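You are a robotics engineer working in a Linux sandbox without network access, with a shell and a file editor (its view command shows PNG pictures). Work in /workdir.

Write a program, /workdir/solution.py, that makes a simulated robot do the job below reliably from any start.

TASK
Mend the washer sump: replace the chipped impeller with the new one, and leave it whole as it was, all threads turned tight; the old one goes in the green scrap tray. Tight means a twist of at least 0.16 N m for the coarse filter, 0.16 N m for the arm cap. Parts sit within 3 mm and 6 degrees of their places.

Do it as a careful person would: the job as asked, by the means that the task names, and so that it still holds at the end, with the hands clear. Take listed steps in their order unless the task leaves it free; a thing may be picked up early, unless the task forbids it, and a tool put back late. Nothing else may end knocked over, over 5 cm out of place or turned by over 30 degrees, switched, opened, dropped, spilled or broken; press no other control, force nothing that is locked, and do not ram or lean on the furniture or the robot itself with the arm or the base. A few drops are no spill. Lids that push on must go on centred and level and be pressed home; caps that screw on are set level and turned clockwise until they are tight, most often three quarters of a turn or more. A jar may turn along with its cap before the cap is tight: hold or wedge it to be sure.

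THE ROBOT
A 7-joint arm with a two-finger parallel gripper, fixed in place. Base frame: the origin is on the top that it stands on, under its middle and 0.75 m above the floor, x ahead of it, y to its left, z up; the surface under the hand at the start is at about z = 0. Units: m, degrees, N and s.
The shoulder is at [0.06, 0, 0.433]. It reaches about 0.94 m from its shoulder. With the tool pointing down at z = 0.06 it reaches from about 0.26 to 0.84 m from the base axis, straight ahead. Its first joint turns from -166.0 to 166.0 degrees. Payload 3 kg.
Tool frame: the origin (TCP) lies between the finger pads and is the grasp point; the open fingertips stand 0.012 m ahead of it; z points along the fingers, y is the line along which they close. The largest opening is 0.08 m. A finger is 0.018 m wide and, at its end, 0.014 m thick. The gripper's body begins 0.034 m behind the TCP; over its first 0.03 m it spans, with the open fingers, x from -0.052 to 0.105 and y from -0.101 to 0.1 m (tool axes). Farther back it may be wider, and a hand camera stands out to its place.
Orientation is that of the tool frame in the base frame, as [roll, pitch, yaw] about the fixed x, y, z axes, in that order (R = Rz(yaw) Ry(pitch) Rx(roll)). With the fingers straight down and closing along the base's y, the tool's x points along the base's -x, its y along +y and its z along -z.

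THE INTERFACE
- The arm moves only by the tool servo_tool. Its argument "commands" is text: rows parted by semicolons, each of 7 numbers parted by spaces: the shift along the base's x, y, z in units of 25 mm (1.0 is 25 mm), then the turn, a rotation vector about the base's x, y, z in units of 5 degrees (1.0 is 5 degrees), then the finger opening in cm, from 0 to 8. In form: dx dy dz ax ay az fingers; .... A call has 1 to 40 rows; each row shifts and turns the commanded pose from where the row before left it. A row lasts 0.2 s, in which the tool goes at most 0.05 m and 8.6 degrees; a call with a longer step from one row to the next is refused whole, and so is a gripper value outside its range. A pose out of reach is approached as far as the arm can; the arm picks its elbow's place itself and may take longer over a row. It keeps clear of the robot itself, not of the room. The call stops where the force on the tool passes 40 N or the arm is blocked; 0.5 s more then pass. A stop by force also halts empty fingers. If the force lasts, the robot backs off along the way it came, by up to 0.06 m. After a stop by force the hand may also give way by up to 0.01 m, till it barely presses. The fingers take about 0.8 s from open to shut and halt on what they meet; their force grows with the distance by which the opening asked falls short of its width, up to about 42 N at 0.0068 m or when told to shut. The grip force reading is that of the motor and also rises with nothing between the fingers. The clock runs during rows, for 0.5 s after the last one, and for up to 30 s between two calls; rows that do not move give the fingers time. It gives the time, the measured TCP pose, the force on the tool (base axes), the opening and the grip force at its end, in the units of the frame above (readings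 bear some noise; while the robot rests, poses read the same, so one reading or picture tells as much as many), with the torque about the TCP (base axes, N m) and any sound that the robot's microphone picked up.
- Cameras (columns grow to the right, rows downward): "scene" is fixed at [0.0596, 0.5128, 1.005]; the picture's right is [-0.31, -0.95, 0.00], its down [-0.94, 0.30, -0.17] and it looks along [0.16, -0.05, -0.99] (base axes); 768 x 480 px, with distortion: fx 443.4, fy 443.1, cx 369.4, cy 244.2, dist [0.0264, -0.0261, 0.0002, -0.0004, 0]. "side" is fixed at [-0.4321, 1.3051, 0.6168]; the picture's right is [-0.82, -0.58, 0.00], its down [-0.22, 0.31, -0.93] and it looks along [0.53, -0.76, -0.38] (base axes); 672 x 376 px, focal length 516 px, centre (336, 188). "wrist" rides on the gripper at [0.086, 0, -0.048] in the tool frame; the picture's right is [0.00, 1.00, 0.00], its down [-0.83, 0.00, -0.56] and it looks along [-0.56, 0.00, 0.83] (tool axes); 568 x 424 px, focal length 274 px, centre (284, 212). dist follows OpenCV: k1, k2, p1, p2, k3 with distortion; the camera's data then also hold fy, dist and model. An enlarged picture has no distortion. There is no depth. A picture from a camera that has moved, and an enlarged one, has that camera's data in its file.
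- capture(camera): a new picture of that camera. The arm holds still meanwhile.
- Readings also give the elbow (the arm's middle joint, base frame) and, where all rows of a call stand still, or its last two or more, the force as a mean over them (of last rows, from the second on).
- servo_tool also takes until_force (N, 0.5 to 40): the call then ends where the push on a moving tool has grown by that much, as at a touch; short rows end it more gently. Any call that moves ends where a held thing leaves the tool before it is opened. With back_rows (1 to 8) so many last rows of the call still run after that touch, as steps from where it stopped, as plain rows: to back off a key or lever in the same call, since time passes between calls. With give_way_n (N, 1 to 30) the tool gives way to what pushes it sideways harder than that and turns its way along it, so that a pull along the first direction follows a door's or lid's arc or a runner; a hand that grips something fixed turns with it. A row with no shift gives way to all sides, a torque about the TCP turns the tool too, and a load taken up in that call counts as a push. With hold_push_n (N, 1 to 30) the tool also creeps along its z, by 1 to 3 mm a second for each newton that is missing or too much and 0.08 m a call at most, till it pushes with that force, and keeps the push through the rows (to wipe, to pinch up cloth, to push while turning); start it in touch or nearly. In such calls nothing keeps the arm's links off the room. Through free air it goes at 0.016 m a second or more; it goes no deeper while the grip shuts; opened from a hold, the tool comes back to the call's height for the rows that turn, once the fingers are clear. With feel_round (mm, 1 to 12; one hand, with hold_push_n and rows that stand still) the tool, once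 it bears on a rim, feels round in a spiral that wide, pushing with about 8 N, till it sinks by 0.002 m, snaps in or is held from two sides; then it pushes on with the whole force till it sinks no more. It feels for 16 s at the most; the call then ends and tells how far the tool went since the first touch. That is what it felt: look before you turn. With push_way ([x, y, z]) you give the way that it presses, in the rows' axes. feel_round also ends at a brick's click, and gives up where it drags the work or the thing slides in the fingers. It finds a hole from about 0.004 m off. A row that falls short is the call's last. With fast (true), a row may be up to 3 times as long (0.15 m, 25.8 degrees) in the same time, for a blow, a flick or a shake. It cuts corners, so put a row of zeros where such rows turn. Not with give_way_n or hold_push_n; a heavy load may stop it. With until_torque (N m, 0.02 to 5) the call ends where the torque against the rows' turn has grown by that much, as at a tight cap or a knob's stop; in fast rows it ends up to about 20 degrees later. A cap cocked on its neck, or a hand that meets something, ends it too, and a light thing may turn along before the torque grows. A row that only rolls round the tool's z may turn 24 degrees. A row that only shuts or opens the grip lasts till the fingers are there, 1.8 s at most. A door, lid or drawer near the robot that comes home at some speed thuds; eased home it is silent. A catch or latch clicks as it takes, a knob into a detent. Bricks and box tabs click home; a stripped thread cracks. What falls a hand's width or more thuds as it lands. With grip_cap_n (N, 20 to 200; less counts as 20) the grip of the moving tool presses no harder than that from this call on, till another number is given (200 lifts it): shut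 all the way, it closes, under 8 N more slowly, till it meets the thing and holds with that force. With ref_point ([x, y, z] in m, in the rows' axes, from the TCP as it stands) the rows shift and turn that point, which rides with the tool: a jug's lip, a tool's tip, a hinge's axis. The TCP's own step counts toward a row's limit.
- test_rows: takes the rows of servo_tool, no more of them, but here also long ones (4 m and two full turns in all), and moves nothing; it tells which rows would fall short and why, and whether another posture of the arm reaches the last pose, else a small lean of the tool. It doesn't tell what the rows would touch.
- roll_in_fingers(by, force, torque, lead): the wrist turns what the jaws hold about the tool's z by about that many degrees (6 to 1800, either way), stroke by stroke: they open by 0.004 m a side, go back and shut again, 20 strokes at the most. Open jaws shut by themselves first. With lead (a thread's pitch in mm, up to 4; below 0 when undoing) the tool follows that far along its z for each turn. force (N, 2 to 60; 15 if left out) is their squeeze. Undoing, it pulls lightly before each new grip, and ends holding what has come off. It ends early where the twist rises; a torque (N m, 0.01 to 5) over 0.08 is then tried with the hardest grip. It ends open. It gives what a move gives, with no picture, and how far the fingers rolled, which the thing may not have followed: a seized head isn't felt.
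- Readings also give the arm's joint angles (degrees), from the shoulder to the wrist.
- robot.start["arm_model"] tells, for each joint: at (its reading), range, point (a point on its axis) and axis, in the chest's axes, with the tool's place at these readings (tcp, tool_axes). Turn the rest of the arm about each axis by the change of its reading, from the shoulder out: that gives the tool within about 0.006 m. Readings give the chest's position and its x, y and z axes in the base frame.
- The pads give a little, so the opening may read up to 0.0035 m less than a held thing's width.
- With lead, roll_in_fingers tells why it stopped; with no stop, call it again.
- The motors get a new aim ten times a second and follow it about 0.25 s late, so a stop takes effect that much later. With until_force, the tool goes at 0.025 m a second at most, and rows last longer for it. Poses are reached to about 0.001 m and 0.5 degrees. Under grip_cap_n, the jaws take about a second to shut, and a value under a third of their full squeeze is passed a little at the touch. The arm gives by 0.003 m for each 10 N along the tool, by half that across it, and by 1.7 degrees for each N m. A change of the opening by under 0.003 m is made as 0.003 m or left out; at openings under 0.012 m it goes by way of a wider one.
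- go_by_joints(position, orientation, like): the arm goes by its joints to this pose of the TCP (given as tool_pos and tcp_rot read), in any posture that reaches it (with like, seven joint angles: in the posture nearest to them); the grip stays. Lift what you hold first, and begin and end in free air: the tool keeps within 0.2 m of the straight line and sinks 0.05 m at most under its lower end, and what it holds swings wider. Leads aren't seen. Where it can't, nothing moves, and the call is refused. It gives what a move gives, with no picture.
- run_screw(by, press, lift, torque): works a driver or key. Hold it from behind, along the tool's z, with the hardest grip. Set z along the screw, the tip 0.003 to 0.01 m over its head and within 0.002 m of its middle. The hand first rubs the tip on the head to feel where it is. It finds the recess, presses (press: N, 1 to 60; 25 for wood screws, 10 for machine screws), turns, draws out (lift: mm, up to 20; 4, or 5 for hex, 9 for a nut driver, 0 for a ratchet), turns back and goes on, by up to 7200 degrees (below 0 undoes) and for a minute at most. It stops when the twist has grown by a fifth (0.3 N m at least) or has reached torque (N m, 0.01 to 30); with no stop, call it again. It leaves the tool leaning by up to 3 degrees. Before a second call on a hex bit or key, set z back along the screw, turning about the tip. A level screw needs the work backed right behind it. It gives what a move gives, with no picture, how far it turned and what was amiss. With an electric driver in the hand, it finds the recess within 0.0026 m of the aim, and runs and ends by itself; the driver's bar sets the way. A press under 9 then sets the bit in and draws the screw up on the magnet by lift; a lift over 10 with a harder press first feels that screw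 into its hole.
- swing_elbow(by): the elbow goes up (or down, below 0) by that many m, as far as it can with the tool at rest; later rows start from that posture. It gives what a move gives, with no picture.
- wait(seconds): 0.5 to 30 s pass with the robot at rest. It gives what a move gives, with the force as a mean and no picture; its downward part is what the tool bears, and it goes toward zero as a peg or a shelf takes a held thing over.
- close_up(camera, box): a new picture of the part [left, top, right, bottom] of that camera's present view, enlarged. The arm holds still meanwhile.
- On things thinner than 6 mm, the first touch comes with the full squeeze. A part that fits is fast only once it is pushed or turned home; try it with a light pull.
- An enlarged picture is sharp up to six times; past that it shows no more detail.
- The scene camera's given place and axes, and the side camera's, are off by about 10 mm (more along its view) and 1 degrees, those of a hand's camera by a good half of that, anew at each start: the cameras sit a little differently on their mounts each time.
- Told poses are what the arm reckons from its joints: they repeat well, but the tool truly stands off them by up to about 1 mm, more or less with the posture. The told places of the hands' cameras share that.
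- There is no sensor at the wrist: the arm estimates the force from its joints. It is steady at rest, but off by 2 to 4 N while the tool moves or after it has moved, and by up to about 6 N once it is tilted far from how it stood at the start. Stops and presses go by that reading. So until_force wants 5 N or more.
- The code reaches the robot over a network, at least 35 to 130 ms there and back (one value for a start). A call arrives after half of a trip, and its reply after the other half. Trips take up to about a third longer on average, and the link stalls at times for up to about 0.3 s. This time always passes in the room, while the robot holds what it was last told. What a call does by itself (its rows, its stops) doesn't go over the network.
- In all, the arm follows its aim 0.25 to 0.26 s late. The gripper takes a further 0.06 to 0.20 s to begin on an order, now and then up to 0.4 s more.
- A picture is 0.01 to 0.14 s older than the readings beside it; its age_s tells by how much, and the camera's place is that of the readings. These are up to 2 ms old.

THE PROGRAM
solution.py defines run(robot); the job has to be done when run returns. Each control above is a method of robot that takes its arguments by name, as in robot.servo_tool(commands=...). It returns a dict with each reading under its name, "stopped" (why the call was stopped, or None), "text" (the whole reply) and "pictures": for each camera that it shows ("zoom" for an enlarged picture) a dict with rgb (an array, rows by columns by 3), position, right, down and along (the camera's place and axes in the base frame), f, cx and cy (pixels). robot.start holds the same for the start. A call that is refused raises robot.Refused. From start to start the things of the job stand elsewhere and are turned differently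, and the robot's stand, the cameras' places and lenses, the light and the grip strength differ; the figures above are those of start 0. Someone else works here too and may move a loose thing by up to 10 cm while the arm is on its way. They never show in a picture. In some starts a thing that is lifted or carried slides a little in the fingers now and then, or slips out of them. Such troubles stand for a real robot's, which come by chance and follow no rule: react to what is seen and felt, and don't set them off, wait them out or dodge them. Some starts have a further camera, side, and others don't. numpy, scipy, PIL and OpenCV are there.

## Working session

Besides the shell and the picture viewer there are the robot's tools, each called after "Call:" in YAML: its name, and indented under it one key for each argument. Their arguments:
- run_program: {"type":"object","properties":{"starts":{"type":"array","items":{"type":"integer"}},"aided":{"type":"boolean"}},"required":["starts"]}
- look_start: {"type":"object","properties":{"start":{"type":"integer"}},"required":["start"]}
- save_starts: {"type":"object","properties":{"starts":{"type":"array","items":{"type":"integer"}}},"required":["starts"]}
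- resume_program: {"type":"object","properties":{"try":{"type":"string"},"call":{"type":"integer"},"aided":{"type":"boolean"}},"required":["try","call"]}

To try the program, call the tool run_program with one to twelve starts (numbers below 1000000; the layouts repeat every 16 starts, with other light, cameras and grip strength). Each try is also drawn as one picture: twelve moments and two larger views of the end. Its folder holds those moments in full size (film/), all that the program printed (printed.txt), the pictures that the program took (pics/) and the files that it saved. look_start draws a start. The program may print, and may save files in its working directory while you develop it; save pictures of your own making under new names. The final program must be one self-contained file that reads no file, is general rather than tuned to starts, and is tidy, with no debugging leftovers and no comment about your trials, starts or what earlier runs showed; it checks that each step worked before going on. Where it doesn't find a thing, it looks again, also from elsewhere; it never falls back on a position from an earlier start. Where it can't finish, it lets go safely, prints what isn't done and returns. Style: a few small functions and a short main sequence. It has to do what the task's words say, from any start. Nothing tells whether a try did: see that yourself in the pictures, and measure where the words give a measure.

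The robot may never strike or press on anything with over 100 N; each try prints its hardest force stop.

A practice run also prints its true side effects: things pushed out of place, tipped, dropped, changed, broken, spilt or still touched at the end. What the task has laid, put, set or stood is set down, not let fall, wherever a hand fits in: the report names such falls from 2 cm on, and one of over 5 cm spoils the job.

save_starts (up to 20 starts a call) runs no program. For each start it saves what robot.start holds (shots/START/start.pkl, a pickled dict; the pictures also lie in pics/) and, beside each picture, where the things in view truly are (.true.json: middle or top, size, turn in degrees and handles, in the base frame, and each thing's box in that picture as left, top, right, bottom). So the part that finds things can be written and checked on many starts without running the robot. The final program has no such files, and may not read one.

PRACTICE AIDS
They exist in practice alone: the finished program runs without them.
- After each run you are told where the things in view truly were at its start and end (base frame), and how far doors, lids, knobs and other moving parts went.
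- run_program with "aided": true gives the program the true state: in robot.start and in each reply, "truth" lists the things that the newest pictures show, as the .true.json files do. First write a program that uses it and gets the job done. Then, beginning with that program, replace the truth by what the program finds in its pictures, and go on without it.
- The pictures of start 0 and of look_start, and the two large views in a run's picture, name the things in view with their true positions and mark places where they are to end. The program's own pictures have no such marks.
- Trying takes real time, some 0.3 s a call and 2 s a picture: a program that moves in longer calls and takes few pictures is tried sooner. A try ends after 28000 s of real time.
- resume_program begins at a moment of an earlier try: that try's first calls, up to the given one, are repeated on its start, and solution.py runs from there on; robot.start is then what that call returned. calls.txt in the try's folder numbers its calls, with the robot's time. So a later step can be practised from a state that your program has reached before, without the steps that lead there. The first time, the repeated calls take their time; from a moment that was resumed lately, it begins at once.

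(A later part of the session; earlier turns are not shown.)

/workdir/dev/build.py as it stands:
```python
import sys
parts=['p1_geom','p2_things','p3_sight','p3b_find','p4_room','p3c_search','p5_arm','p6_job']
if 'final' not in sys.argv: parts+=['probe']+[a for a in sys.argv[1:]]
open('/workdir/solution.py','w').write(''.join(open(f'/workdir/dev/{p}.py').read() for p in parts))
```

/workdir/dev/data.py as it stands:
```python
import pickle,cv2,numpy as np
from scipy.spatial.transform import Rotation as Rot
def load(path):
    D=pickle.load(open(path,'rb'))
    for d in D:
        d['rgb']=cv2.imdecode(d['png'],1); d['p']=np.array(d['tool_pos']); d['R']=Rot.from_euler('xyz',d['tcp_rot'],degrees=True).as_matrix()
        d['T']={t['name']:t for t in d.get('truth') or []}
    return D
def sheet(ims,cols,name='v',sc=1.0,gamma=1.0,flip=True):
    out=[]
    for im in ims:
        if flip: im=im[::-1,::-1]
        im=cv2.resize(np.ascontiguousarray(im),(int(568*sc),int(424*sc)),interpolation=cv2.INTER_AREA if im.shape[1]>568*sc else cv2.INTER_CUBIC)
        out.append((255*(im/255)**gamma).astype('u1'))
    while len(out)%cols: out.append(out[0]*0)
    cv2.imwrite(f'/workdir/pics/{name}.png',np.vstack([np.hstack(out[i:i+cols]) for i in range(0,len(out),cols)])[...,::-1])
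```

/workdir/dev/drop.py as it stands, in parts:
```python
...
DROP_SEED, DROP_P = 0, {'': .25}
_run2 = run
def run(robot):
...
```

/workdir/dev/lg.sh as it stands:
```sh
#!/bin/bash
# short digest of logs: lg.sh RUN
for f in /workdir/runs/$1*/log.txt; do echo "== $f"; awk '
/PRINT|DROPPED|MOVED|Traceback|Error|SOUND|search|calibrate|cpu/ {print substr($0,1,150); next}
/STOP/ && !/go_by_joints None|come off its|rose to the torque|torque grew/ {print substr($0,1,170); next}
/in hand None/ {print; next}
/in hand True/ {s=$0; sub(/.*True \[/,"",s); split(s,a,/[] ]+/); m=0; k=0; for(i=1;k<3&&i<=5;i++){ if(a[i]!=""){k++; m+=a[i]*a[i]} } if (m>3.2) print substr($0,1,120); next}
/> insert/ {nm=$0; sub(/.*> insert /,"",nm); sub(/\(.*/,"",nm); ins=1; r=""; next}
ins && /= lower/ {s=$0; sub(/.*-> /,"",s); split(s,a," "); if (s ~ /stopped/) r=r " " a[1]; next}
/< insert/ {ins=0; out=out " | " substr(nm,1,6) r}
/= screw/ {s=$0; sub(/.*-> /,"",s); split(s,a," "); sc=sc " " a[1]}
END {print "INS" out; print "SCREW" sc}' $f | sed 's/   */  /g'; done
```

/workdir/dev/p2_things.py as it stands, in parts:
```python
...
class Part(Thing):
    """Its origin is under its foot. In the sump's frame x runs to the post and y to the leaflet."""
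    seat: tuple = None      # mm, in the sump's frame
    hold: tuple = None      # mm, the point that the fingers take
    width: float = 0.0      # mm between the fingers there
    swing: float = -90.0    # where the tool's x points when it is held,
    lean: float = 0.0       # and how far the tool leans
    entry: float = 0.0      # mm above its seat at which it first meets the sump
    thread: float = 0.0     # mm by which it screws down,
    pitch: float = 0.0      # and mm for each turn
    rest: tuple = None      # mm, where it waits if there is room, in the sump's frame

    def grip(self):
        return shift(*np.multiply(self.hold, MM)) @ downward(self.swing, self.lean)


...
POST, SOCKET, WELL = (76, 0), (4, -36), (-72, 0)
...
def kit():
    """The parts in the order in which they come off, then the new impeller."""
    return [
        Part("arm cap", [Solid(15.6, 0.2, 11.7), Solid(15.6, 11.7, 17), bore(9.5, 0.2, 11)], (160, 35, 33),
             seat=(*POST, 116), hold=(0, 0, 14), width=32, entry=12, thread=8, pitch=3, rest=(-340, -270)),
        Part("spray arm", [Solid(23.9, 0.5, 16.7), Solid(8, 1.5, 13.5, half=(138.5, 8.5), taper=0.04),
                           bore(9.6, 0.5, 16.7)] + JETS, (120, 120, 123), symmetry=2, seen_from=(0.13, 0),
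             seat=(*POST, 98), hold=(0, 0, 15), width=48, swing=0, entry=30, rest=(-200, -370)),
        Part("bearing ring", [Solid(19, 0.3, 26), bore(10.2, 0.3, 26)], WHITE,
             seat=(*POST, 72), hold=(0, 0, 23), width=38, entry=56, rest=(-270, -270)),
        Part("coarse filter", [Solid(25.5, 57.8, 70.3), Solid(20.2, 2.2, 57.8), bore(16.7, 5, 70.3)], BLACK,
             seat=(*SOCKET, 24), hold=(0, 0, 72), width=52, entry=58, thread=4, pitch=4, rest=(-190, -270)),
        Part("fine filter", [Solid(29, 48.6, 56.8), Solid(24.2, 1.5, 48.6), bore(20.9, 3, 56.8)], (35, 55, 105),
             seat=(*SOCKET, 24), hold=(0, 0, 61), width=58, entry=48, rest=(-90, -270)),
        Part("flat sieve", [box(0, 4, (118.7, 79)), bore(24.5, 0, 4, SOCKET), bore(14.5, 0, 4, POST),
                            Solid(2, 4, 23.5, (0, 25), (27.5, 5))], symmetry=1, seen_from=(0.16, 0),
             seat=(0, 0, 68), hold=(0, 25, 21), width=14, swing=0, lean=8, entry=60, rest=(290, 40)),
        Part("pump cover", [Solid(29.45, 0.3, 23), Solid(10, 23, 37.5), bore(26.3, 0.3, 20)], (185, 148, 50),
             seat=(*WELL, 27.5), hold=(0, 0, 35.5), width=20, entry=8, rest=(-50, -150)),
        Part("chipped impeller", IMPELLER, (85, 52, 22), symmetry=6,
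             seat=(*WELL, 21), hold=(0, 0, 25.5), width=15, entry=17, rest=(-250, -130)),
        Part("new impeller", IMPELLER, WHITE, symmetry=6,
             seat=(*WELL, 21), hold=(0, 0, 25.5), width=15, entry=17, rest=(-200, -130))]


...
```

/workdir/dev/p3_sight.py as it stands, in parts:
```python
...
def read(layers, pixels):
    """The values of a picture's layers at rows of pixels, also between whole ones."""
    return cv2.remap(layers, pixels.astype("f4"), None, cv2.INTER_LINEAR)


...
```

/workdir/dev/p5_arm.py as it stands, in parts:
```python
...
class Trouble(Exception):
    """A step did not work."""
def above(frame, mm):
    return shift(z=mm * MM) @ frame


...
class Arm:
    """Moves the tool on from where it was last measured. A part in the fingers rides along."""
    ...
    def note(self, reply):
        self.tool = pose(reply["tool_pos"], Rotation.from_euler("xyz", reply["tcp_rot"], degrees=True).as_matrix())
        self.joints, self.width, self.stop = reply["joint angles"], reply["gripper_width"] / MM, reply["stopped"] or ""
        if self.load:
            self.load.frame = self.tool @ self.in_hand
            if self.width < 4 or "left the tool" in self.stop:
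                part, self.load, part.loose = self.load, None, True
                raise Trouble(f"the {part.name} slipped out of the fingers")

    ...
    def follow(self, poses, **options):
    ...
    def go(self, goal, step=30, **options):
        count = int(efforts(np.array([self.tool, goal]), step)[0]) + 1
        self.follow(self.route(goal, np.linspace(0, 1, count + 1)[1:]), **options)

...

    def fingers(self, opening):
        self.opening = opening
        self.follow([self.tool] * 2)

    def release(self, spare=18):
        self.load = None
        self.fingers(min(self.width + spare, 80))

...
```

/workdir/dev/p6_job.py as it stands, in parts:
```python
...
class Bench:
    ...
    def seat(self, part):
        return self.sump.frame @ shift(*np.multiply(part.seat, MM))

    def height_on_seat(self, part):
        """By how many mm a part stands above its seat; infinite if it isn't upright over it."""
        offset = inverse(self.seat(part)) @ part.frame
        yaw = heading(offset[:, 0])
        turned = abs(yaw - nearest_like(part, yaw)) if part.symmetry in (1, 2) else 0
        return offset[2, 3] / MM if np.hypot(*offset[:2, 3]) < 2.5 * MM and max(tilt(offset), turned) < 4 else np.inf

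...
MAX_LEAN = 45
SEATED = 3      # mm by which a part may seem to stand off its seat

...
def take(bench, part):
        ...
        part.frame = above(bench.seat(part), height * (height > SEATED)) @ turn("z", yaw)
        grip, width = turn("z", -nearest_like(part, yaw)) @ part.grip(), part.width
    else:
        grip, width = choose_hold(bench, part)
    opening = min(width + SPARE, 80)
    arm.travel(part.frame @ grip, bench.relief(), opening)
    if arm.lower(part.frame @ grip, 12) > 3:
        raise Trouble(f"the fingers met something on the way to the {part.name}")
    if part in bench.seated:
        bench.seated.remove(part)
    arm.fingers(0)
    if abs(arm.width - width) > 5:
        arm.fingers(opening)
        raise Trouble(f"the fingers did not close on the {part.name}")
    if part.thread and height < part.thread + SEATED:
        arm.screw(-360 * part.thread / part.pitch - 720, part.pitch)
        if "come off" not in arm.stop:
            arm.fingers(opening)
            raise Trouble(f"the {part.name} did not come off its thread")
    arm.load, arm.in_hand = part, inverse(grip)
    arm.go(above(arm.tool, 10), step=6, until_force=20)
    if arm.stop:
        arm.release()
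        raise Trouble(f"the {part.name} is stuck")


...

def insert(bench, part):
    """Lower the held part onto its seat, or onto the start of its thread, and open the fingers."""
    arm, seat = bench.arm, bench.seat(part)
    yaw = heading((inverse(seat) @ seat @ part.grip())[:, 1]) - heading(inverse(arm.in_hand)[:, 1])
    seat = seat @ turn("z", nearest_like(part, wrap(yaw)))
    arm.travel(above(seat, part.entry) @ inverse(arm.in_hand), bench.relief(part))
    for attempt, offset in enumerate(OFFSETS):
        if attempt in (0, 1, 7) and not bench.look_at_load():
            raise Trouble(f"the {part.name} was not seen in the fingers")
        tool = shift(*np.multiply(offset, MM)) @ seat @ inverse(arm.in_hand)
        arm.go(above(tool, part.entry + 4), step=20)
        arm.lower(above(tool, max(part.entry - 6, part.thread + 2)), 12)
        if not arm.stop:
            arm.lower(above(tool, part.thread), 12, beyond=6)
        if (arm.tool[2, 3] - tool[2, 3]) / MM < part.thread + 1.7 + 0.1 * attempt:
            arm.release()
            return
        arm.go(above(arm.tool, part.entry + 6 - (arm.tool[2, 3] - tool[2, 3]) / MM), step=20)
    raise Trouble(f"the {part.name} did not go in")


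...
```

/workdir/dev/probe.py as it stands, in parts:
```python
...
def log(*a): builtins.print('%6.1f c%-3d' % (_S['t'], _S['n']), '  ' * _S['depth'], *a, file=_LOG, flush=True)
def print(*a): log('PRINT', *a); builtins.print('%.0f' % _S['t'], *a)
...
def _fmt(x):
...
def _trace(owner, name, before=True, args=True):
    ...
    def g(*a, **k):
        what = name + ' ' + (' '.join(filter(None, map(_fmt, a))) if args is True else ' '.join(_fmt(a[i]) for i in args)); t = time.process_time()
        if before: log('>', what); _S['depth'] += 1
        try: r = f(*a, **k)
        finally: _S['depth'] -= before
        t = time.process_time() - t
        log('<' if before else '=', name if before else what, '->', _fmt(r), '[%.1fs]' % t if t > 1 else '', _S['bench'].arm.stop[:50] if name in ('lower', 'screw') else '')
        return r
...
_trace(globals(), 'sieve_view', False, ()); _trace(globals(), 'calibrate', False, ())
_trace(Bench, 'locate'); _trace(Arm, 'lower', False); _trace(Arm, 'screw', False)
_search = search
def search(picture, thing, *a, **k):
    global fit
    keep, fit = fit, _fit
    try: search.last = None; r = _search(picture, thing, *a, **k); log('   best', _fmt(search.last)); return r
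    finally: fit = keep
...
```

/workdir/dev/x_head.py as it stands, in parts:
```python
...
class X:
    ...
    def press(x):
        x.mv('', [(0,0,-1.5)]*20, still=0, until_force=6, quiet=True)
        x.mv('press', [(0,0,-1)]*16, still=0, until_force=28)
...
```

```bash
cd /workdir/dev; cat > t15.py <<'E'
from lib import *
import collections
for run in ['023_start1','023_start4','023_start5','023_start6','023_start7','023_start8','023_start9','023_start15']:
    f=open(f'/workdir/runs/{run}/data.pkl','rb'); first={}; last={}
    while True:
        try: d=pickle.load(f)
        except EOFError: break
        for t in d['truth'] or []:
            if 'centre' in t:
                first.setdefault(t['name'],t['centre'][2]); last[t['name']]=t['centre'][2]
    print(run,{k[:9]:(first[k],last[k]) for k in first if k not in('leaflet','washer sump') and 'board' not in k and 'tray' not in k and 'towel' not in k})
print(d['truth'][0])
E
python3 t15.py
```

```text
023_start1 {'new impel': (0.025, 0.033), 'flat siev': (0.08, 0.08), 'fine filt': (0.053, 0.053), 'bearing r': (0.085, 0.085), 'spray arm': (0.107, 0.107), 'coarse fi': (0.06, 0.06), 'arm cap': (0.125, 0.125), 'pump cove': (0.046, 0.047), 'chipped i': (0.033, 0.029)}
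023_start4 {'new impel': (0.025, 0.033), 'flat siev': (0.08, 0.08), 'fine filt': (0.053, 0.053), 'bearing r': (0.085, 0.085), 'spray arm': (0.107, 0.107), 'coarse fi': (0.06, 0.06), 'arm cap': (0.125, 0.125), 'pump cove': (0.046, 0.047), 'chipped i': (0.033, 0.029)}
023_start5 {'new impel': (0.025, 0.033), 'flat siev': (0.08, 0.08), 'fine filt': (0.053, 0.053), 'bearing r': (0.085, 0.085), 'spray arm': (0.107, 0.107), 'coarse fi': (0.06, 0.06), 'arm cap': (0.125, 0.125), 'pump cove': (0.046, 0.047), 'chipped i': (0.033, 0.029)}
023_start6 {'new impel': (0.025, 0.033), 'flat siev': (0.08, 0.08), 'fine filt': (0.053, 0.053), 'bearing r': (0.085, 0.085), 'spray arm': (0.107, 0.107), 'coarse fi': (0.06, 0.06), 'arm cap': (0.125, 0.125), 'pump cove': (0.046, 0.047), 'chipped i': (0.033, 0.029)}
023_start7 {'new impel': (0.025, 0.033), 'flat siev': (0.08, 0.08), 'fine filt': (0.053, 0.053), 'bearing r': (0.085, 0.085), 'spray arm': (0.107, 0.107), 'coarse fi': (0.06, 0.06), 'arm cap': (0.125, 0.125), 'pump cove': (0.046, 0.047), 'chipped i': (0.033, 0.029)}
023_start8 {'new impel': (0.025, 0.033), 'flat siev': (0.08, 0.08), 'fine filt': (0.053, 0.053), 'bearing r': (0.085, 0.085), 'spray arm': (0.107, 0.107), 'coarse fi': (0.06, 0.06), 'arm cap': (0.125, 0.125), 'pump cove': (0.046, 0.047), 'chipped i': (0.033, 0.029)}
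023_start9 {'new impel': (0.025, 0.033), 'flat siev': (0.08, 0.08), 'fine filt': (0.053, 0.053), 'bearing r': (0.085, 0.085), 'spray arm': (0.107, 0.107), 'coarse fi': (0.06, 0.06), 'arm cap': (0.125, 0.125), 'pump cove': (0.046, 0.047), 'chipped i': (0.033, 0.029)}
023_start15 {'new impel': (0.021, 0.033), 'flat siev': (0.08, 0.08), 'fine filt': (0.053, 0.053), 'bearing r': (0.085, 0.085), 'spray arm': (0.107, 0.107), 'coarse fi': (0.06, 0.06), 'arm cap': (0.125, 0.125), 'pump cove': (0.046, 0.047), 'chipped i': (0.033, 0.029)}
{'name': 'new impeller', 'centre': [0.32, 0.417, 0.033], 'size': [0.04, 0.04, 0.025], 'yaw': -89.0, 'tilt': 0, 'foot_top_z': [0.02, 0.045]}
```

```bash
cd /workdir/dev; grep -h "= fit pump cover(-7[0-9]" ../runs/023_start*/log.txt | sed 's/  */ /g' | cut -c1-130 | head -24
python3 - <<'E'
def sub(f,a,b,n=1):
    s=open(f).read(); assert s.count(a)>=1,(f,a); open(f,'w').write(s.replace(a,b) if n==0 else s.replace(a,b,n))
sub('p2_things.py',"""    pitch: float = 0.0      # and mm for each turn
""","""    pitch: float = 0.0      # and mm for each turn
    push: float = 0.0       # N with which it is pressed home, if it is a push fit
""")
sub('p2_things.py',"seat=(*WELL, 27.5), hold=(0, 0, 35.5), width=20, entry=8, rest","seat=(*WELL, 27.5), hold=(0, 0, 36.5), width=20, entry=8, push=32, rest")
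sub('p5_arm.py',"""        self.joints, self.width, self.stop = reply["joint angles"], reply["gripper_width"] / MM, reply["stopped"] or ""
""","""        self.joints, self.width, self.stop = reply["joint angles"], reply["gripper_width"] / MM, reply["stopped"] or ""
        self.weight = -reply["ft_force"][2]
""")
sub('p5_arm.py',"""    def fingers(self, opening):
""","""    def press(self, force):
        self.follow([above(self.tool, -depth) for depth in range(1, 21)], until_force=force)

    def pull(self, mm):
        \"\"\"Try to rise by so many mm. Gives the mm that the tool rose and the N that it bears more than before.\"\"\"
        start, weight = self.tool, self.weight
        self.follow([above(start, min(mm, height)) for height in (5, 10, 10, 10)], until_force=25)
        return (self.tool - start)[2, 3] / MM, self.weight - weight

    def fingers(self, opening):
""")
sub('p6_job.py',"""    if part in bench.seated:
        bench.seated.remove(part)
    arm.fingers(0)
""","""    arm.fingers(0)
""")
sub('p6_job.py',"""    arm.go(above(arm.tool, 10), step=6, until_force=20)
    if arm.stop:
        arm.release()
        raise Trouble(f"the {part.name} is stuck")
""","""    if arm.pull(10)[1] > HEAVY or arm.stop:
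        arm.press(HEAVY + 5)
        arm.release()
        raise Trouble(f"the {part.name} is stuck")
    if part in bench.seated:
        bench.seated.remove(part)
""")
sub('p6_job.py',"""SEATED = 3 ""","""HEAVY = 7       # N, more than any part weighs
SEATED = 3 """)
sub('p6_job.py',"""        if (arm.tool[2, 3] - tool[2, 3]) / MM < part.thread + 1.7 + 0.1 * attempt:
            arm.release()
            return
""","""        gap = (arm.tool[2, 3] - tool[2, 3]) / MM - part.thread - 0.1 * attempt
        if (gap < 3 and press_home(arm, part)) if part.push else gap < 1.7:
            arm.release()
            return
""")
sub('p6_job.py','''def insert(bench, part):
''','''def press_home(arm, part):
    """Press a push fit onto its seat. Gives whether it then withstands a light pull."""
    arm.press(part.push)
    fast = arm.pull(2.2)[0] < 1
    arm.press(part.push)
    return fast


def insert(bench, part):
''')
sub('probe.py',"_trace(Arm, 'screw', False)","_trace(Arm, 'screw', False); _trace(Arm, 'pull', False); _trace(Arm, 'press', False)")
sub('probe.py',"if name in ('lower', 'screw') else '')","if name in ('lower', 'screw', 'press') else '', 'z %.1f' % (_S['bench'].arm.tool[2, 3] / MM) if name in ('press', 'pull') else '')")
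sub('probe.py',"try: search.last = None; r = _search(picture, thing, *a, **k); log('   best', _fmt(search.last)); return r","try: return _search(picture, thing, *a, **k)")
s=open('drop.py').read(); open('drop.py','w').write(s[:s.index('_run2 = run')])
E
cat > latch.py <<'E'


_rel = Arm.release
def _release(self, *a):
    p = self.load; b = _S['bench']
    if p and not p.thread and not p.push and abs(b.height_on_seat(p)) < 3:
        z0 = self.tool[2, 3]; a1 = self.pull(2.2); self.press(8); z1 = self.tool[2, 3]; self.press(32); z2 = self.tool[2, 3]; a2 = self.pull(2.2); self.press(8)
        log('PRINT LATCH', p.name, 'pull %.1f %.1f' % a1, 'z %.1f %.1f' % ((z1 - z0) / MM, (z2 - z0) / MM), 'pull %.1f %.1f' % a2)
    _rel(self, *a)
Arm.release = _release
E
python3 build.py latch
```

```text
 322.7 c101 = fit pump cover(-70.6 -0.8 27.5 y-0.3 t0.0) -> q0.53 n158 (-70.6 -0.7 26.5 y-0.3 t0.0) 
 413.1 c154 = fit pump cover(-70.6 -0.7 83.1 y0.1 t0.2) -> q0.47 n130 (-70.1 -1.8 83.3 y0.1 t0.2) 
 422.3 c161 = fit pump cover(-70.6 -0.9 27.9 y-0.4 t0.2) -> q0.53 n161 (-71.0 -0.6 27.4 y-0.4 t0.2) 
 328.9 c99 = fit pump cover(-71.8 -0.2 27.5 y0.2 t0.0) -> q0.47 n160 (-72.0 0.2 26.3 y0.2 t0.0) 
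 436.3 c164 = fit pump cover(-71.8 0.4 58.3 y0.3 t0.3) -> q0.44 n127 (-72.6 0.4 58.5 y0.3 t0.3) 
 445.4 c171 = fit pump cover(-71.7 0.4 27.5 y0.3 t0.4) -> q0.46 n159 (-72.1 -0.1 27.8 y0.3 t0.4) 
 335.8 c100 = fit pump cover(-71.9 -0.3 27.5 y0.0 t0.0) -> q0.51 n157 (-71.6 -0.6 26.9 y0.0 t0.0) 
 426.4 c153 = fit pump cover(-70.8 -0.7 58.8 y0.1 t0.2) -> q0.44 n132 (-71.1 -1.7 59.1 y0.1 t0.2) 
 435.7 c160 = fit pump cover(-72.0 0.1 28.2 y0.0 t0.1) -> q0.51 n155 (-71.1 -0.2 28.0 y0.0 t0.1) 
 332.7 c100 = fit pump cover(-72.0 -0.3 27.5 y0.1 t0.0) -> q0.50 n157 (-71.6 -0.5 27.1 y0.1 t0.0) 
 422.4 c153 = fit pump cover(-71.4 0.1 58.8 y-0.2 t0.1) -> q0.47 n121 (-71.5 -0.3 59.0 y-0.2 t0.1) 
 431.7 c160 = fit pump cover(-72.2 -0.6 28.1 y-0.2 t0.1) -> q0.50 n157 (-71.5 -0.9 28.8 y-0.2 t0.1) 
 324.5 c100 = fit pump cover(-71.9 -0.7 27.5 y-0.0 t0.0) -> q0.53 n160 (-71.5 -0.8 27.1 y-0.0 t0.0) 
 410.9 c153 = fit pump cover(-72.5 -0.4 60.8 y0.0 t0.1) -> q0.45 n131 (-72.2 -0.7 60.9 y0.0 t0.1) 
 420.1 c160 = fit pump cover(-72.1 -0.4 27.9 y-0.4 t0.3) -> q0.52 n161 (-72.5 -0.2 27.9 y-0.4 t0.3) 
 331.6 c101 = fit pump cover(-72.2 -0.9 27.5 y-0.1 t0.0) -> q0.47 n154 (-71.9 -0.9 27.2 y-0.1 t0.0) 
 434.2 c156 = fit pump cover(-72.1 -0.0 89.6 y-0.2 t0.3) -> q0.41 n120 (-72.1 -0.2 89.4 y-0.2 t0.3) 
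 443.6 c163 = fit pump cover(-72.2 -0.3 27.9 y-0.2 t0.1) -> q0.47 n162 (-71.9 -0.4 28.3 y-0.2 t0.1) 
 325.1 c101 = fit pump cover(-72.2 -0.6 27.5 y0.1 t0.0) -> q0.46 n157 (-72.3 -0.2 26.5 y0.1 t0.0) 
 452.0 c173 = fit pump cover(-71.9 -0.0 59.7 y0.1 t0.3) -> q0.44 n130 (-72.4 -0.9 59.8 y0.1 t0.3) 
 460.9 c180 = fit pump cover(-72.0 -0.3 27.8 y0.1 t0.2) -> q0.47 n156 (-72.1 0.0 28.1 y0.1 t0.2) 
 334.4 c100 = fit pump cover(-71.5 -0.6 27.5 y0.2 t0.0) -> q0.45 n157 (-71.5 -0.4 26.9 y0.2 t0.0) 
 412.6 c146 = fit pump cover(-70.4 -149.3 12.6 y-0.5 t0.0) -> q0.47 n165 (-70.0 -148.9 12.1 y-0.5 t0.0) 
 424.6 c153 = fit pump cover(-71.3 -0.3 82.4 y0.1 t0.2) -> q0.43 n123 (-71.1 -0.9 82.4 y0.1 t0.2) 
```

Call:
run_program:
  starts: [106,110,111,114]
  aided: true

```text
start 106: the program ran to its end; ended at 820 s after 310 calls; force stops 2, the hardest at 40 N; side effects: none; picture: runs/035_start106/film.png
truly, at the start (base frame, m): new impeller middle [0.514, 0.309, 0.025], turned 18.0 degrees; flat sieve middle [0.472, 0.019, 0.08], turned -135.0 degrees; fine filter middle [0.443, 0.042, 0.053], turned -135.0 degrees; bearing ring middle [0.418, -0.035, 0.085], turned -135.0 degrees; spray arm middle [0.418, -0.035, 0.107], turned -135.0 degrees; coarse filter middle [0.443, 0.042, 0.06], turned -135.0 degrees; arm cap middle [0.418, -0.035, 0.125], turned -135.0 degrees; scrap tray top [0.666, 0.178, 0.016], turned -135.0 degrees
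truly, at the end (base frame, m): new impeller middle [0.523, 0.069, 0.033], turned 45.0 degrees; flat sieve middle [0.472, 0.018, 0.08], turned -135.0 degrees; fine filter middle [0.443, 0.041, 0.053], turned -135.0 degrees; bearing ring middle [0.419, -0.036, 0.085], turned -163.0 degrees; spray arm middle [0.419, -0.036, 0.107], turned -135.0 degrees; coarse filter middle [0.443, 0.041, 0.06], turned 46.0 degrees; arm cap middle [0.418, -0.036, 0.125], turned 31.0 degrees; chipped impeller middle [0.667, 0.178, 0.029], turned -136.0 degrees; scrap tray top [0.666, 0.178, 0.016], turned -135.0 degrees; green scrap tray middle [0.666, 0.178, 0.023], turned -135.0 degrees; washer sump middle [0.472, 0.018, 0.07], turned -135.0 degrees; dishwasher sump board middle [0.521, -0.031, 0.006], turned -135.0 degrees; leaflet middle [0.632, -0.141, 0.145], turned -135.0 degrees; red tea towel middle [0.774, 0.461, 0.032], its own corners [[0.833, 0.586, 0.001], [0.742, 0.453, 0.001], [0.771, 0.39, 0.007], [0.833, 0.496, 0.065]], 14% lying open
414 Trying again: the arm did not arrive (stopped in row 1: the force on the tool passed its limit at 40 N (the readings are from after the stop); the commanded pose is now the measured one)
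820 The sump is mended.

start 110: the program ran to its end; ended at 838 s after 310 calls; force stops 1, the hardest at 40 N; side effects: none; picture: runs/035_start110/film.png
truly, at the start (base frame, m): new impeller middle [0.167, 0.566, 0.025], turned -18.0 degrees; flat sieve middle [0.32, 0.347, 0.08], turned -90.0 degrees; fine filter middle [0.284, 0.343, 0.053], turned -90.0 degrees; bearing ring middle [0.32, 0.271, 0.085], turned -90.0 degrees; spray arm middle [0.32, 0.271, 0.107], turned -90.0 degrees; coarse filter middle [0.284, 0.343, 0.06], turned -90.0 degrees; arm cap middle [0.32, 0.271, 0.125], turned -90.0 degrees; scrap tray top [0.345, 0.597, 0.016], turned -90.0 degrees; leaflet middle [0.547, 0.347, 0.145], turned -90.0 degrees; washer sump middle [0.32, 0.347, 0.07], turned -90.0 degrees; dishwasher sump board middle [0.39, 0.347, 0.006], turned -90.0 degrees
truly, at the end (base frame, m): new impeller middle [0.321, 0.419, 0.033], turned -30.0 degrees; flat sieve middle [0.32, 0.348, 0.08], turned -90.0 degrees; fine filter middle [0.284, 0.344, 0.053], turned -97.0 degrees; bearing ring middle [0.319, 0.272, 0.085], turned -123.0 degrees; spray arm middle [0.32, 0.271, 0.107], turned -91.0 degrees; coarse filter middle [0.284, 0.343, 0.06], turned 94.0 degrees; arm cap middle [0.319, 0.271, 0.125], turned 59.0 degrees; chipped impeller middle [0.346, 0.598, 0.029], turned -90.0 degrees; scrap tray top [0.345, 0.597, 0.016], turned -90.0 degrees; green scrap tray middle [0.345, 0.597, 0.023], turned -90.0 degrees; washer sump middle [0.32, 0.347, 0.07], turned -90.0 degrees; dishwasher sump board middle [0.39, 0.347, 0.006], turned -90.0 degrees; leaflet middle [0.547, 0.347, 0.145], turned -90.0 degrees; red tea towel middle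 [0.221, 0.874, 0.032], its own corners [[0.174, 1.004, 0.001], [0.203, 0.845, 0.001], [0.269, 0.821, 0.007], [0.238, 0.94, 0.065]], 14% lying open
838 The sump is mended.

start 111: the program ran to its end; ended at 906 s after 350 calls; force stops 3, the hardest at 40 N; side effects: none; picture: runs/035_start111/film.png
truly, at the start (base frame, m): new impeller middle [0.12, 0.591, 0.021], turned -65.0 degrees; flat sieve middle [0.32, 0.347, 0.08], turned -90.0 degrees; fine filter middle [0.284, 0.343, 0.053], turned -90.0 degrees; bearing ring middle [0.32, 0.271, 0.085], turned -90.0 degrees; spray arm middle [0.32, 0.271, 0.107], turned -90.0 degrees; coarse filter middle [0.284, 0.343, 0.06], turned -90.0 degrees; arm cap middle [0.32, 0.271, 0.125], turned -90.0 degrees; scrap tray top [0.31, 0.602, 0.016], turned -83.0 degrees; leaflet middle [0.547, 0.347, 0.145], turned -90.0 degrees; washer sump middle [0.32, 0.347, 0.07], turned -90.0 degrees; dishwasher sump board middle [0.39, 0.347, 0.006], turned -90.0 degrees
truly, at the end (base frame, m): new impeller middle [0.318, 0.418, 0.033], turned -89.0 degrees; flat sieve middle [0.318, 0.346, 0.08], turned -90.0 degrees; fine filter middle [0.282, 0.342, 0.053], turned -90.0 degrees; bearing ring middle [0.318, 0.27, 0.085], turned -89.0 degrees; spray arm middle [0.318, 0.27, 0.107], turned -89.0 degrees; coarse filter middle [0.282, 0.342, 0.06], turned 90.0 degrees; arm cap middle [0.318, 0.27, 0.125], turned 91.0 degrees; chipped impeller middle [0.31, 0.603, 0.029], turned -91.0 degrees; scrap tray top [0.31, 0.602, 0.016], turned -83.0 degrees; green scrap tray middle [0.31, 0.602, 0.023], turned -83.0 degrees; washer sump middle [0.318, 0.346, 0.07], turned -90.0 degrees; dishwasher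 sump board middle [0.39, 0.347, 0.006], turned -90.0 degrees; red tea towel middle [0.221, 0.874, 0.032], its own corners [[0.174, 1.004, 0.001], [0.203, 0.845, 0.001], [0.269, 0.821, 0.007], [0.238, 0.94, 0.065]], 14% lying open; leaflet middle [0.547, 0.347, 0.145], turned -90.0 degrees
477 Trying again: the fingers met something on the way to the flat sieve
492 Trying again: the arm did not arrive ()
495 Trying again: the arm did not arrive ()
906 The sump is mended.

start 114: the program ran to its end; ended at 808 s after 309 calls; force stops 1, the hardest at 40 N; side effects: none; picture: runs/035_start114/film.png
truly, at the start (base frame, m): new impeller middle [0.535, 0.306, 0.025], turned 15.0 degrees; flat sieve middle [0.472, 0.019, 0.08], turned -135.0 degrees; fine filter middle [0.443, 0.042, 0.053], turned -135.0 degrees; bearing ring middle [0.418, -0.035, 0.085], turned -135.0 degrees; spray arm middle [0.418, -0.035, 0.107], turned -135.0 degrees; coarse filter middle [0.443, 0.042, 0.06], turned -135.0 degrees; arm cap middle [0.418, -0.035, 0.125], turned -135.0 degrees; scrap tray top [0.652, 0.196, 0.016], turned 16.0 degrees
truly, at the end (base frame, m): new impeller middle [0.519, 0.068, 0.033], turned -15.0 degrees; flat sieve middle [0.469, 0.017, 0.08], turned -135.0 degrees; fine filter middle [0.44, 0.04, 0.053], turned -135.0 degrees; bearing ring middle [0.415, -0.036, 0.085], turned -164.0 degrees; spray arm middle [0.415, -0.037, 0.107], turned -134.0 degrees; coarse filter middle [0.44, 0.04, 0.06], turned 44.0 degrees; arm cap middle [0.415, -0.036, 0.125], turned 46.0 degrees; chipped impeller middle [0.653, 0.195, 0.029], turned -136.0 degrees; scrap tray top [0.652, 0.196, 0.016], turned 16.0 degrees; green scrap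 tray middle [0.652, 0.196, 0.023], turned 16.0 degrees; washer sump middle [0.469, 0.018, 0.07], turned -135.0 degrees; dishwasher sump board middle [0.521, -0.031, 0.006], turned -135.0 degrees; red tea towel middle [0.774, 0.461, 0.032], its own corners [[0.833, 0.586, 0.001], [0.742, 0.453, 0.001], [0.771, 0.39, 0.007], [0.833, 0.496, 0.065]], 14% lying open; leaflet middle [0.632, -0.141, 0.145], turned -135.0 degrees
808 The sump is mended.
```

```bash
cd /workdir; dev/lg.sh 035; grep -h "= pull" runs/035_start1{06,14}/log.txt | sed 's/  */ /g' | awk '{printf "%s %s%s| ", $5,$7,$8}'; echo; for s in 106 110 111 114; do grep -h -A16 "> insert pump" runs/035_start$s/log.txt | grep "lower\|press\|pull\|STOP"| sed 's/  */ /g' | cut -c1-150; done
```

```text
== /workdir/runs/035_start106/log.txt
  15.6 c14  = calibrate  -> [(346.1 -322.5 6.8 y-224.8 t0.4) (-0.1 7.4 69.3 y-0.5 t0.1) 0.13]  
  18.3 c16  = search scrap trayNone -> (-249.5 22.2 12.2 y-176.6 t1.9) [6.2s]  
  30.0 c20  = search new impellerNone -> (-234.6 -175.9 14.7 y-266.9 t0.8) [14.4s]  
 394.7 c138  in hand True [ 1.2  0.7 -1.5] [ 0.  -0.  -0.1]
 412.7 c150  PRINT LATCH new impeller pull 1.7 1.1 z 0.3 -1.2 pull 1.9 0.5
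 413.5 c151  STOP servo_tool stopped in row 1: the force on the tool passed its limit at 40 N (the readings are from after the stop); the commanded pose is now the me
 413.5 c151  PRINT Trying again: the arm did not arrive (stopped in row 1: the force on the tool passed its limit at 40 N (the readings are from after
 488.6 c192  PRINT LATCH flat sieve pull 1.7 1.0 z 0.0 -0.2 pull 2.1 3.1
 513.4 c206  in hand True [-0.9  0.9  1.4] [-0.  0.  0.]
 529.9 c214  PRINT LATCH fine filter pull 2.1 2.4 z 0.2 -2.5 pull 1.6 6.4
 638.1 c255  STOP servo_tool stopped in row 15: the force on the tool passed its limit at 40 N (the readings are from after the stop); the commanded pose is now the m
 641.1 c257  PRINT LATCH bearing ring pull 2.0 2.9 z -0.1 -2.4 pull 1.6 -0.3
 680.0 c278  PRINT LATCH spray arm pull 1.5 1.3 z 0.2 -2.6 pull 2.5 0.6
 819.9 c310  PRINT The sump is mended.
 819.9 c310  cpu 44.865535148
INS | pump c 0.25 | flat s -0.43 | fine f -1.17 | coarse 0.46 | bearin -0.17 | spray  -0.46 | arm ca -0.27
SCREW -1181.00 -471.00 335.00 1097.00
== /workdir/runs/035_start110/log.txt
  17.9 c14  = calibrate  -> [(355.1 -321.7 11.3 y89.8 t0.8) (1.2 -1.0 67.2 y0.3 t0.1) 0.24]  
  20.9 c16  = search scrap trayNone -> (-252.0 27.4 10.4 y-180.0 t1.5) [5.7s]  
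  32.7 c20  = search new impellerNone -> (-220.1 -151.8 11.6 y12.7 t0.7) [13.4s]  
 164.4 c33  in hand True [-1.8 -0.8  1.6] [ 0. -0. -0.]
 275.4 c71  in hand True [-2.2 -0.1  0. ] [-0. -0.  0.]
 410.9 c145  PRINT LATCH new impeller pull 1.8 1.9 z 0.2 0.1 pull 0.9 3.6
 418.6 c151  MOVED pump cover [ -50. -149.  33.] [-108. -150.  33.] yaw -1 last seen 415.6
 418.6 c151  = search pump cover(-49.7 -149.3 12.2 y0.0 t0.0) -> (-107.7 -150.8 12.4 y28.4 t0.3) [7.1s]  
 505.6 c192  PRINT LATCH flat sieve pull 2.3 1.0 z 0.2 0.1 pull 1.9 3.6
 546.7 c214  PRINT LATCH fine filter pull 2.0 -0.1 z -0.1 -0.8 pull 1.3 1.0
 659.4 c257  PRINT LATCH bearing ring pull 0.9 1.6 z 0.1 -0.7 pull 0.7 3.4
 696.4 c276  STOP servo_tool stopped in row 13: the force on the tool passed its limit at 40 N (the readings are from after the stop); the commanded pose is now the m
 699.5 c278  PRINT LATCH spray arm pull 0.9 2.4 z -0.1 -2.6 pull 1.9 2.9
 837.8 c310  PRINT The sump is mended.
 837.8 c310  cpu 50.024789112
INS | new im 0.38 | pump c 0.13 | flat s 5.04 -0.35 | fine f 1.13 | coarse 1.45 | bearin -0.63 | spray  0.21 | arm ca -0.47
SCREW -1191.00 -481.00 350.00 1087.00
== /workdir/runs/035_start111/log.txt
  17.4 c14  = calibrate  -> [(345.5 -320.1 -2.8 y89.9 t0.6) (-0.3 -4.3 68.3 y-0.3 t0.2) 0.12]  
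  20.4 c16  = search scrap trayNone -> (-254.0 -14.4 14.1 y-173.4 t1.1) [5.8s]  
  31.6 c20  = search new impellerNone -> (-243.4 -193.8 11.3 y-90.8 t31.4) [14.1s]  
 426.3 c157  PRINT LATCH new impeller pull 2.0 1.1 z -0.1 -0.1 pull 1.6 3.6
 477.1 c184  PRINT Trying again: the fingers met something on the way to the flat sieve
 486.8 c188  MOVED flat sieve [280.  31.  24.] [266.  4.  24.] yaw 0 last seen 470.2
 492.1 c191  PRINT Trying again: the arm did not arrive ()
 495.4 c194  PRINT Trying again: the arm did not arrive ()
 571.1 c232  PRINT LATCH flat sieve pull 1.9 2.6 z -0.1 -0.3 pull 2.0 3.2
 610.5 c252  STOP servo_tool stopped in row 13: the force on the tool passed its limit at 40 N (the readings are from after the stop); the commanded pose is now the m
 613.5 c254  PRINT LATCH fine filter pull 2.0 2.1 z 0.1 -1.3 pull 1.9 4.5
 721.6 c295  STOP servo_tool stopped in row 14: the force on the tool passed its limit at 40 N (the readings are from after the stop); the commanded pose is now the m
 724.7 c297  PRINT LATCH bearing ring pull 1.6 1.5 z -0.1 -2.8 pull 2.0 1.2
 762.4 c316  STOP servo_tool stopped in row 15: the force on the tool passed its limit at 40 N (the readings are from after the stop); the commanded pose is now the m
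 765.3 c318  PRINT LATCH spray arm pull 1.8 0.5 z -0.2 -3.8 pull 1.6 1.8
 906.0 c350  PRINT The sump is mended.
 906.0 c350  cpu 48.023203823
INS | new im 0.46 | pump c 0.86 | flat s -0.36 | fine f 0.88 | coarse 1.28 | bearin 0.30 | spray  0.16 | arm ca 0.34
SCREW -1181.00 -480.00 350.00 1087.00
== /workdir/runs/035_start114/log.txt
  15.9 c13  = calibrate  -> [(338.7 -324.9 -2.1 y-225.3 t1.1) (0.9 -4.6 69.7 y-0.9 t0.2) 0.20]  
  18.8 c15  = search scrap trayNone -> (-250.8 -1.9 14.5 y-209.3 t1.6) [6.3s]  
  30.7 c19  = search new impellerNone -> (-248.1 -156.8 9.7 y-210.0 t0.3) [14.0s]  
 162.0 c32  in hand True [-0.6 -0.3  1.8] [ 0. -0. -0.]
 403.0 c147  PRINT LATCH new impeller pull 2.0 1.5 z -0.2 -1.0 pull 2.0 0.5
 477.0 c187  PRINT LATCH flat sieve pull 1.5 0.9 z 0.0 -0.3 pull 1.7 0.9
 518.0 c209  PRINT LATCH fine filter pull 2.2 1.2 z 0.1 -2.0 pull 2.2 6.8
 625.0 c250  STOP servo_tool stopped in row 15: the force on the tool passed its limit at 40 N (the readings are from after the stop); the commanded pose is now the m
 627.9 c252  PRINT LATCH bearing ring pull 1.9 1.6 z 0.1 -2.5 pull 2.3 -0.6
 671.5 c277  PRINT LATCH spray arm pull 1.3 3.2 z -0.3 -4.2 pull 0.6 1.8
 808.4 c309  PRINT The sump is mended.
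 808.4 c309  cpu 44.664667105
INS | new im 0.25 | pump c 0.75 | flat s -0.22 | fine f -0.86 | coarse 0.96 | bearin -0.50 | spray  2.91 0.48 | arm ca 0.12
SCREW -1181.00 -470.00 336.00 1074.00
10 [10.10-0.20]| 10 [9.703.30]| 10 [9.901.70]| 10 [10.502.10]| 10 [9.201.80]| 10 [9.904.40]| 10 [9.501.30]| 10 [9.300.50]| 10 [9.500.90]| 2.20 [1.701.10]| 2.20 [1.900.50]| 10 [10.102.60]| 2.20 [0.006.10]| 10 [10.301.60]| 2.20 [1.701.00]| 2.20 [2.103.10]| 10 [10.301.50]| 2.20 [2.102.40]| 2.20 [1.606.40]| 10 [9.502.40]| 10 [9.701.10]| 2.20 [2.002.90]| 2.20 [1.60-0.30]| 10 [10.002.90]| 2.20 [1.501.30]| 2.20 [2.500.60]| 10 [10.500.30]| 10 [10.201.80]| 10 [9.903.70]| 10 [9.50-0.50]| 10 [10.401.80]| 10 [10.503.40]| 10 [10.003.00]| 10 [9.60-2.20]| 10 [9.603.50]| 10 [9.501.00]| 2.20 [2.001.50]| 2.20 [2.000.50]| 10 [9.801.30]| 2.20 [0.106.80]| 10 [9.705.60]| 2.20 [1.500.90]| 2.20 [1.700.90]| 10 [10.503.10]| 2.20 [2.201.20]| 2.20 [2.206.80]| 10 [9.403.20]| 10 [10.001.50]| 2.20 [1.901.60]| 2.20 [2.30-0.60]| 10 [10.402.30]| 2.20 [1.303.20]| 2.20 [0.601.80]| 10 [10.000.70]| 
 438.4 c167 = lower (-71.6 1.1 65.5 y-270.0 t180.0) 12 -> -0.55 
 440.1 c168 = lower (-71.6 1.1 63.5 y-270.0 t180.0) 12 -> 0.25 stopped in row 5: the force on the tool changed by 
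 443.2 c169 = press 32 -> None stopped in row 13: the force on the tool changed b z 63.7
 444.6 c170 = pull 2.20 -> [0.00 6.10] z 63.7
 447.9 c171 = press 32 -> None stopped in row 14: the force on the tool changed b z 63.6
 444.4 c162 = lower (-72.9 0.7 66.6 y90.0 t180.0) 12 -> -0.37 
 446.2 c163 = lower (-72.9 0.7 64.6 y90.0 t180.0) 12 -> 0.13 stopped in row 5: the force on the tool changed by 
 449.5 c164 = press 32 -> None stopped in row 14: the force on the tool changed b z 62.7
 450.9 c165 = pull 2.20 -> [0.00 5.70] z 62.7
 454.1 c166 = press 32 -> None stopped in row 13: the force on the tool changed b z 62.5
 450.0 c172 = lower (-71.5 -0.7 65.5 y90.0 t180.0) 12 -> 0.36 
 451.3 c173 = lower (-71.5 -0.7 63.5 y90.0 t180.0) 12 -> 0.86 stopped in row 4: the force on the tool changed by 
 454.9 c174 = press 32 -> None stopped in row 15: the force on the tool changed b z 63.2
 456.2 c175 = pull 2.20 -> [0.10 7.10] z 63.3
 459.8 c176 = press 32 -> None stopped in row 15: the force on the tool changed b z 63.2
 426.2 c162 = lower (-71.8 0.6 65.6 y-269.9 t180.0) 12 -> 0.05 
 427.6 c163 = lower (-71.8 0.6 63.6 y-269.9 t180.0) 12 -> 0.75 stopped in row 4: the force on the tool changed by 
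 430.9 c164 = press 32 -> None stopped in row 13: the force on the tool changed b z 64.7
 432.2 c165 = pull 2.20 -> [0.10 6.80] z 64.8
 435.7 c166 = press 32 -> None stopped in row 14: the force on the tool changed b z 64.7
```

```bash
cd /workdir; awk '$1>466 && $1<520' runs/035_start111/log.txt | grep -v "truth\|= fit" | sed 's/  */ /g' | cut -c1-170; echo; grep -h -B7 "did not arrive ()" runs/024_start1[048]/log.txt | grep "PIC\|choose\|PRINT\|> park\|set_down" | sed 's/  */ /g' | cut -c1-170 | head -40
```

```text
 470.2 c182 PIC 36 wrist (300.1 67.8 183.8 y-119.9 t179.8) [19.2, -0.3, -11.2, 168.2, -1.1, 12.1, -140.9]
 470.2 c182 = sieve_view -> n1138 (279.5 30.2 12.2 y0.2 t0.1) 
 470.2 c182 < locate -> True 
 470.2 c182 > take flat sieve(279.5 30.2 12.2 y0.2 t0.1)
 470.2 c182 = choose_hold flat sieve(279.5 30.2 12.2 y0.2 t0.1) -> [(322.7 -318.8 20.7 y-89.9 t172.0) 14] 
 477.1 c184 = lower (279.4 55.2 33.2 y-179.8 t172.0) 12 -> 15.99 stopped in row 16: the force on the tool changed b 
 477.1 c184 PRINT Trying again: the fingers met something on the way to the flat sieve
 477.1 c184 > let_go 
 483.9 c186 STOP go_by_joints None [10.4, -10.1, 2.3, 168.7, -18.7, 24.2, -60.2]
 483.9 c186 < let_go -> None 
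 483.9 c186 > put_on flat sieve(279.5 30.2 12.2 y0.2 t0.1)
 483.9 c186 > locate flat sieve(279.5 30.2 12.2 y0.2 t0.1)
 486.8 c188 PIC 37 wrist (301.0 67.4 183.4 y-120.1 t179.9) [19.0, -0.2, -11.1, 168.3, -0.8, 11.9, -141.1]
 486.8 c188 MOVED flat sieve [280. 31. 24.] [266. 4. 24.] yaw 0 last seen 470.2
 486.8 c188 = sieve_view -> n1111 (265.1 3.4 12.0 y-0.5 t0.1) 
 486.8 c188 = sieve_view -> n1111 (265.1 3.4 12.0 y-0.5 t0.1) 
 490.3 c190 PIC 38 wrist (302.7 25.3 184.1 y-149.8 t179.9) [60.3, -8.7, -63.3, 173.6, -36.8, 12.7, -86.7]
 490.3 c190 = sieve_view -> n1131 (265.1 2.5 12.3 y-0.4 t0.0) 
 490.3 c190 < locate -> True 
 490.3 c190 > take flat sieve(265.1 2.5 12.3 y-0.4 t0.0)
 490.3 c190 = choose_hold flat sieve(265.1 2.5 12.3 y-0.4 t0.0) -> [(322.7 -318.8 20.7 y-89.9 t172.0) 14] 
 492.1 c191 PRINT Trying again: the arm did not arrive ()
 492.1 c191 > let_go 
 494.4 c193 STOP go_by_joints None [49.5, -22.3, -53.7, 173.6, -44.8, 26.6, -77.6]
 494.4 c193 < let_go -> None 
 494.4 c193 > put_on flat sieve(265.1 2.5 12.3 y-0.4 t0.0)
 494.4 c193 > locate flat sieve(265.1 2.5 12.3 y-0.4 t0.0)
 495.4 c194 PRINT Trying again: the arm did not arrive ()
 495.4 c194 > let_go 
 497.0 c196 STOP go_by_joints None [55.3, -28.7, -63.6, 173.8, -55.2, 32.1, -62.0]
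 497.0 c196 < let_go -> None 
 497.0 c196 > locate scrap tray(-255.5 -10.3 11.3 y-173.3 t0.0)
 502.2 c198 PIC 39 wrist (-255.5 -41.8 162.4 y-269.9 t179.7) [110.5, 50.6, -44.7, 102.7, 47.8, 47.7, 41.9]
 502.2 c198 < locate -> True 
 502.2 c198 > locate arm cap(-341.1 -269.8 0.8 y-0.3 t0.0)
 505.3 c200 PIC 40 wrist (-341.1 -269.7 99.8 y90.0 t179.8) [123.1, 62.8, -39.3, 87.0, 48.6, 48.4, 65.6]
 505.3 c200 < locate -> True 
 505.3 c200 > locate spray arm(-200.4 -370.2 0.9 y0.2 t0.0)
 509.2 c202 PIC 41 wrist (-176.1 -369.4 139.0 y-179.8 t179.8) [116.1, 29.7, -12.5, 128.5, 15.9, 22.9, 0.5]
 509.2 c202 < locate -> True 
 509.2 c202 > locate bearing ring(-271.3 -269.4 0.3 y0.1 t0.0)
 513.2 c204 PIC 42 wrist (-270.7 -270.2 103.5 y89.8 t179.7) [118.5, 48.0, -27.4, 106.6, 37.3, 34.9, 67.5]
 513.2 c204 < locate -> True 
 513.2 c204 > locate coarse filter(-190.7 -270.5 0.5 y-0.0 t0.0)
 515.2 c206 PIC 43 wrist (-191.0 -270.0 126.8 y89.9 t179.7) [121.6, 35.4, -26.8, 125.7, 35.8, 26.2, 66.5]
 515.2 c206 < locate -> True 
 515.2 c206 > locate fine filter(-91.2 -270.4 1.5 y-0.1 t0.0)
 517.3 c208 PIC 44 wrist (-91.0 -270.7 120.6 y-269.6 t179.8) [121.4, 26.3, -22.4, 143.7, 40.1, 15.4, 61.7]
 517.3 c208 < locate -> True 
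 517.3 c208 > locate flat sieve(265.1 2.5 12.3 y-0.4 t0.0)

 704.9 c251 = choose_hold coarse filter(-100.2 -32.3 92.6 y77.6 t84.9) -> [(346.1 -319.7 7.9 y-45.1 t120.0) 40.40] 
 718.2 c255 > park coarse filter(-100.2 -32.0 102.8 y78.0 t85.0)
 723.4 c257 PRINT Trying again: the arm did not arrive ()
 291.8 c76 = choose_hold coarse filter(-159.7 -224.5 20.0 y-55.8 t84.6) -> [(346.6 -320.1 63.1 y-269.9 t140.0) 51.00] 
 307.3 c80 > park coarse filter(-159.9 -224.2 29.8 y-55.9 t84.7)
 314.9 c82 PRINT Trying again: the arm did not arrive ()
 597.8 c219 = set_down pump cover(-49.6 -51.3 67.8 y75.9 t129.5) (-44.5 -149.5 40.7 y-240.0 t141.0) -> True 
 600.4 c221 PRINT Trying again: the arm did not arrive ()
 649.4 c245 = choose_hold pump cover(-73.8 -124.0 48.4 y38.4 t142.7) -> [(346.6 -320.1 5.1 y45.1 t30.0) 58.90] 
 658.9 c249 > park pump cover(-74.3 -123.9 57.9 y38.0 t143.1)
 662.2 c251 PRINT Trying again: the arm did not arrive ()
 703.0 c269 = set_down pump cover(-51.6 -135.4 54.0 y-245.6 t120.1) (-42.8 -152.5 44.7 y-240.0 t139.0) -> True 
 705.3 c271 PRINT Trying again: the arm did not arrive ()
 773.2 c304 = set_down pump cover(-39.1 -154.7 52.2 y-243.0 t90.4) (-55.7 -157.4 36.5 y-240.0 t143.0) -> True 
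 775.9 c306 PRINT Trying again: the arm did not arrive ()
 779.4 c308 PRINT Trying again: the arm did not arrive ()
 781.0 c310 PRINT Trying again: the arm did not arrive ()
 699.5 c270 = set_down bearing ring(84.1 -61.7 99.8 y-160.1 t90.0) (-271.3 -269.2 23.5 y-210.0 t143.0) -> True 
 702.9 c272 PRINT Trying again: the arm did not arrive ()
```

```bash
cd /workdir; python3 - <<'E'
import pickle,numpy as np
s=pickle.load(open('shots/3/start.pkl','rb')); print(s.keys()); print(s['arm_model']); print(s['joint angles'], s['tool_pos'], s['tcp_rot'], s['chest position'])
E
```

```text
dict_keys(['stopped', 'text', 't', 'tool_pos', 'tcp_rot', 'ft_force', 'ft_torque', 'gripper_width', 'gripper_force', 'joint angles', 'elbow', 'chest position', 'chest axes', 'pictures', 'arm_model'])
{'at': [0.53, -17.55, 1.31, 151.98, 0.54, 45.55, 1.4], 'range': [[-164.0, 164.0], [-99.0, 99.0], [-164.0, 164.0], [6.0, 174.0], [-164.0, 164.0], [-33.0, 179.0], [-209.0, 119.0]], 'point': [[0.06, 0.0, 0.0], [0.06, 0.0, 0.0], [-0.0353, -0.0009, 0.3013], [0.0434, 0.0017, 0.3262], [0.3752, 0.0106, 0.1163], [0.3752, 0.0106, 0.1163], [0.4632, 0.0127, 0.0093]], 'axis': [[0.0, 0.0, 1.0], [-0.0092, 1.0, 0.0], [-0.3015, -0.0028, 0.9535], [-0.031, 0.9995, -0.0069], [0.7138, 0.0173, -0.7001], [-0.0245, 0.9997, -0.0002], [0.0003, -0.0002, -1.0]], 'slides': [False, False, False, False, False, False, False], 'tcp': [0.4632, 0.0127, -0.0907], 'tool_axes': [[-1.0, -0.0001, -0.0003], [-0.0001, 1.0, -0.0002], [0.0003, -0.0002, -1.0]]}
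[0.5, -17.5, 1.3, 152.0, 0.5, 45.5, 1.4] [0.4634, 0.0127, 0.3423] [180.0, 0.0, -180.0] [-0.0001, -0.0001, 0.4329]
```

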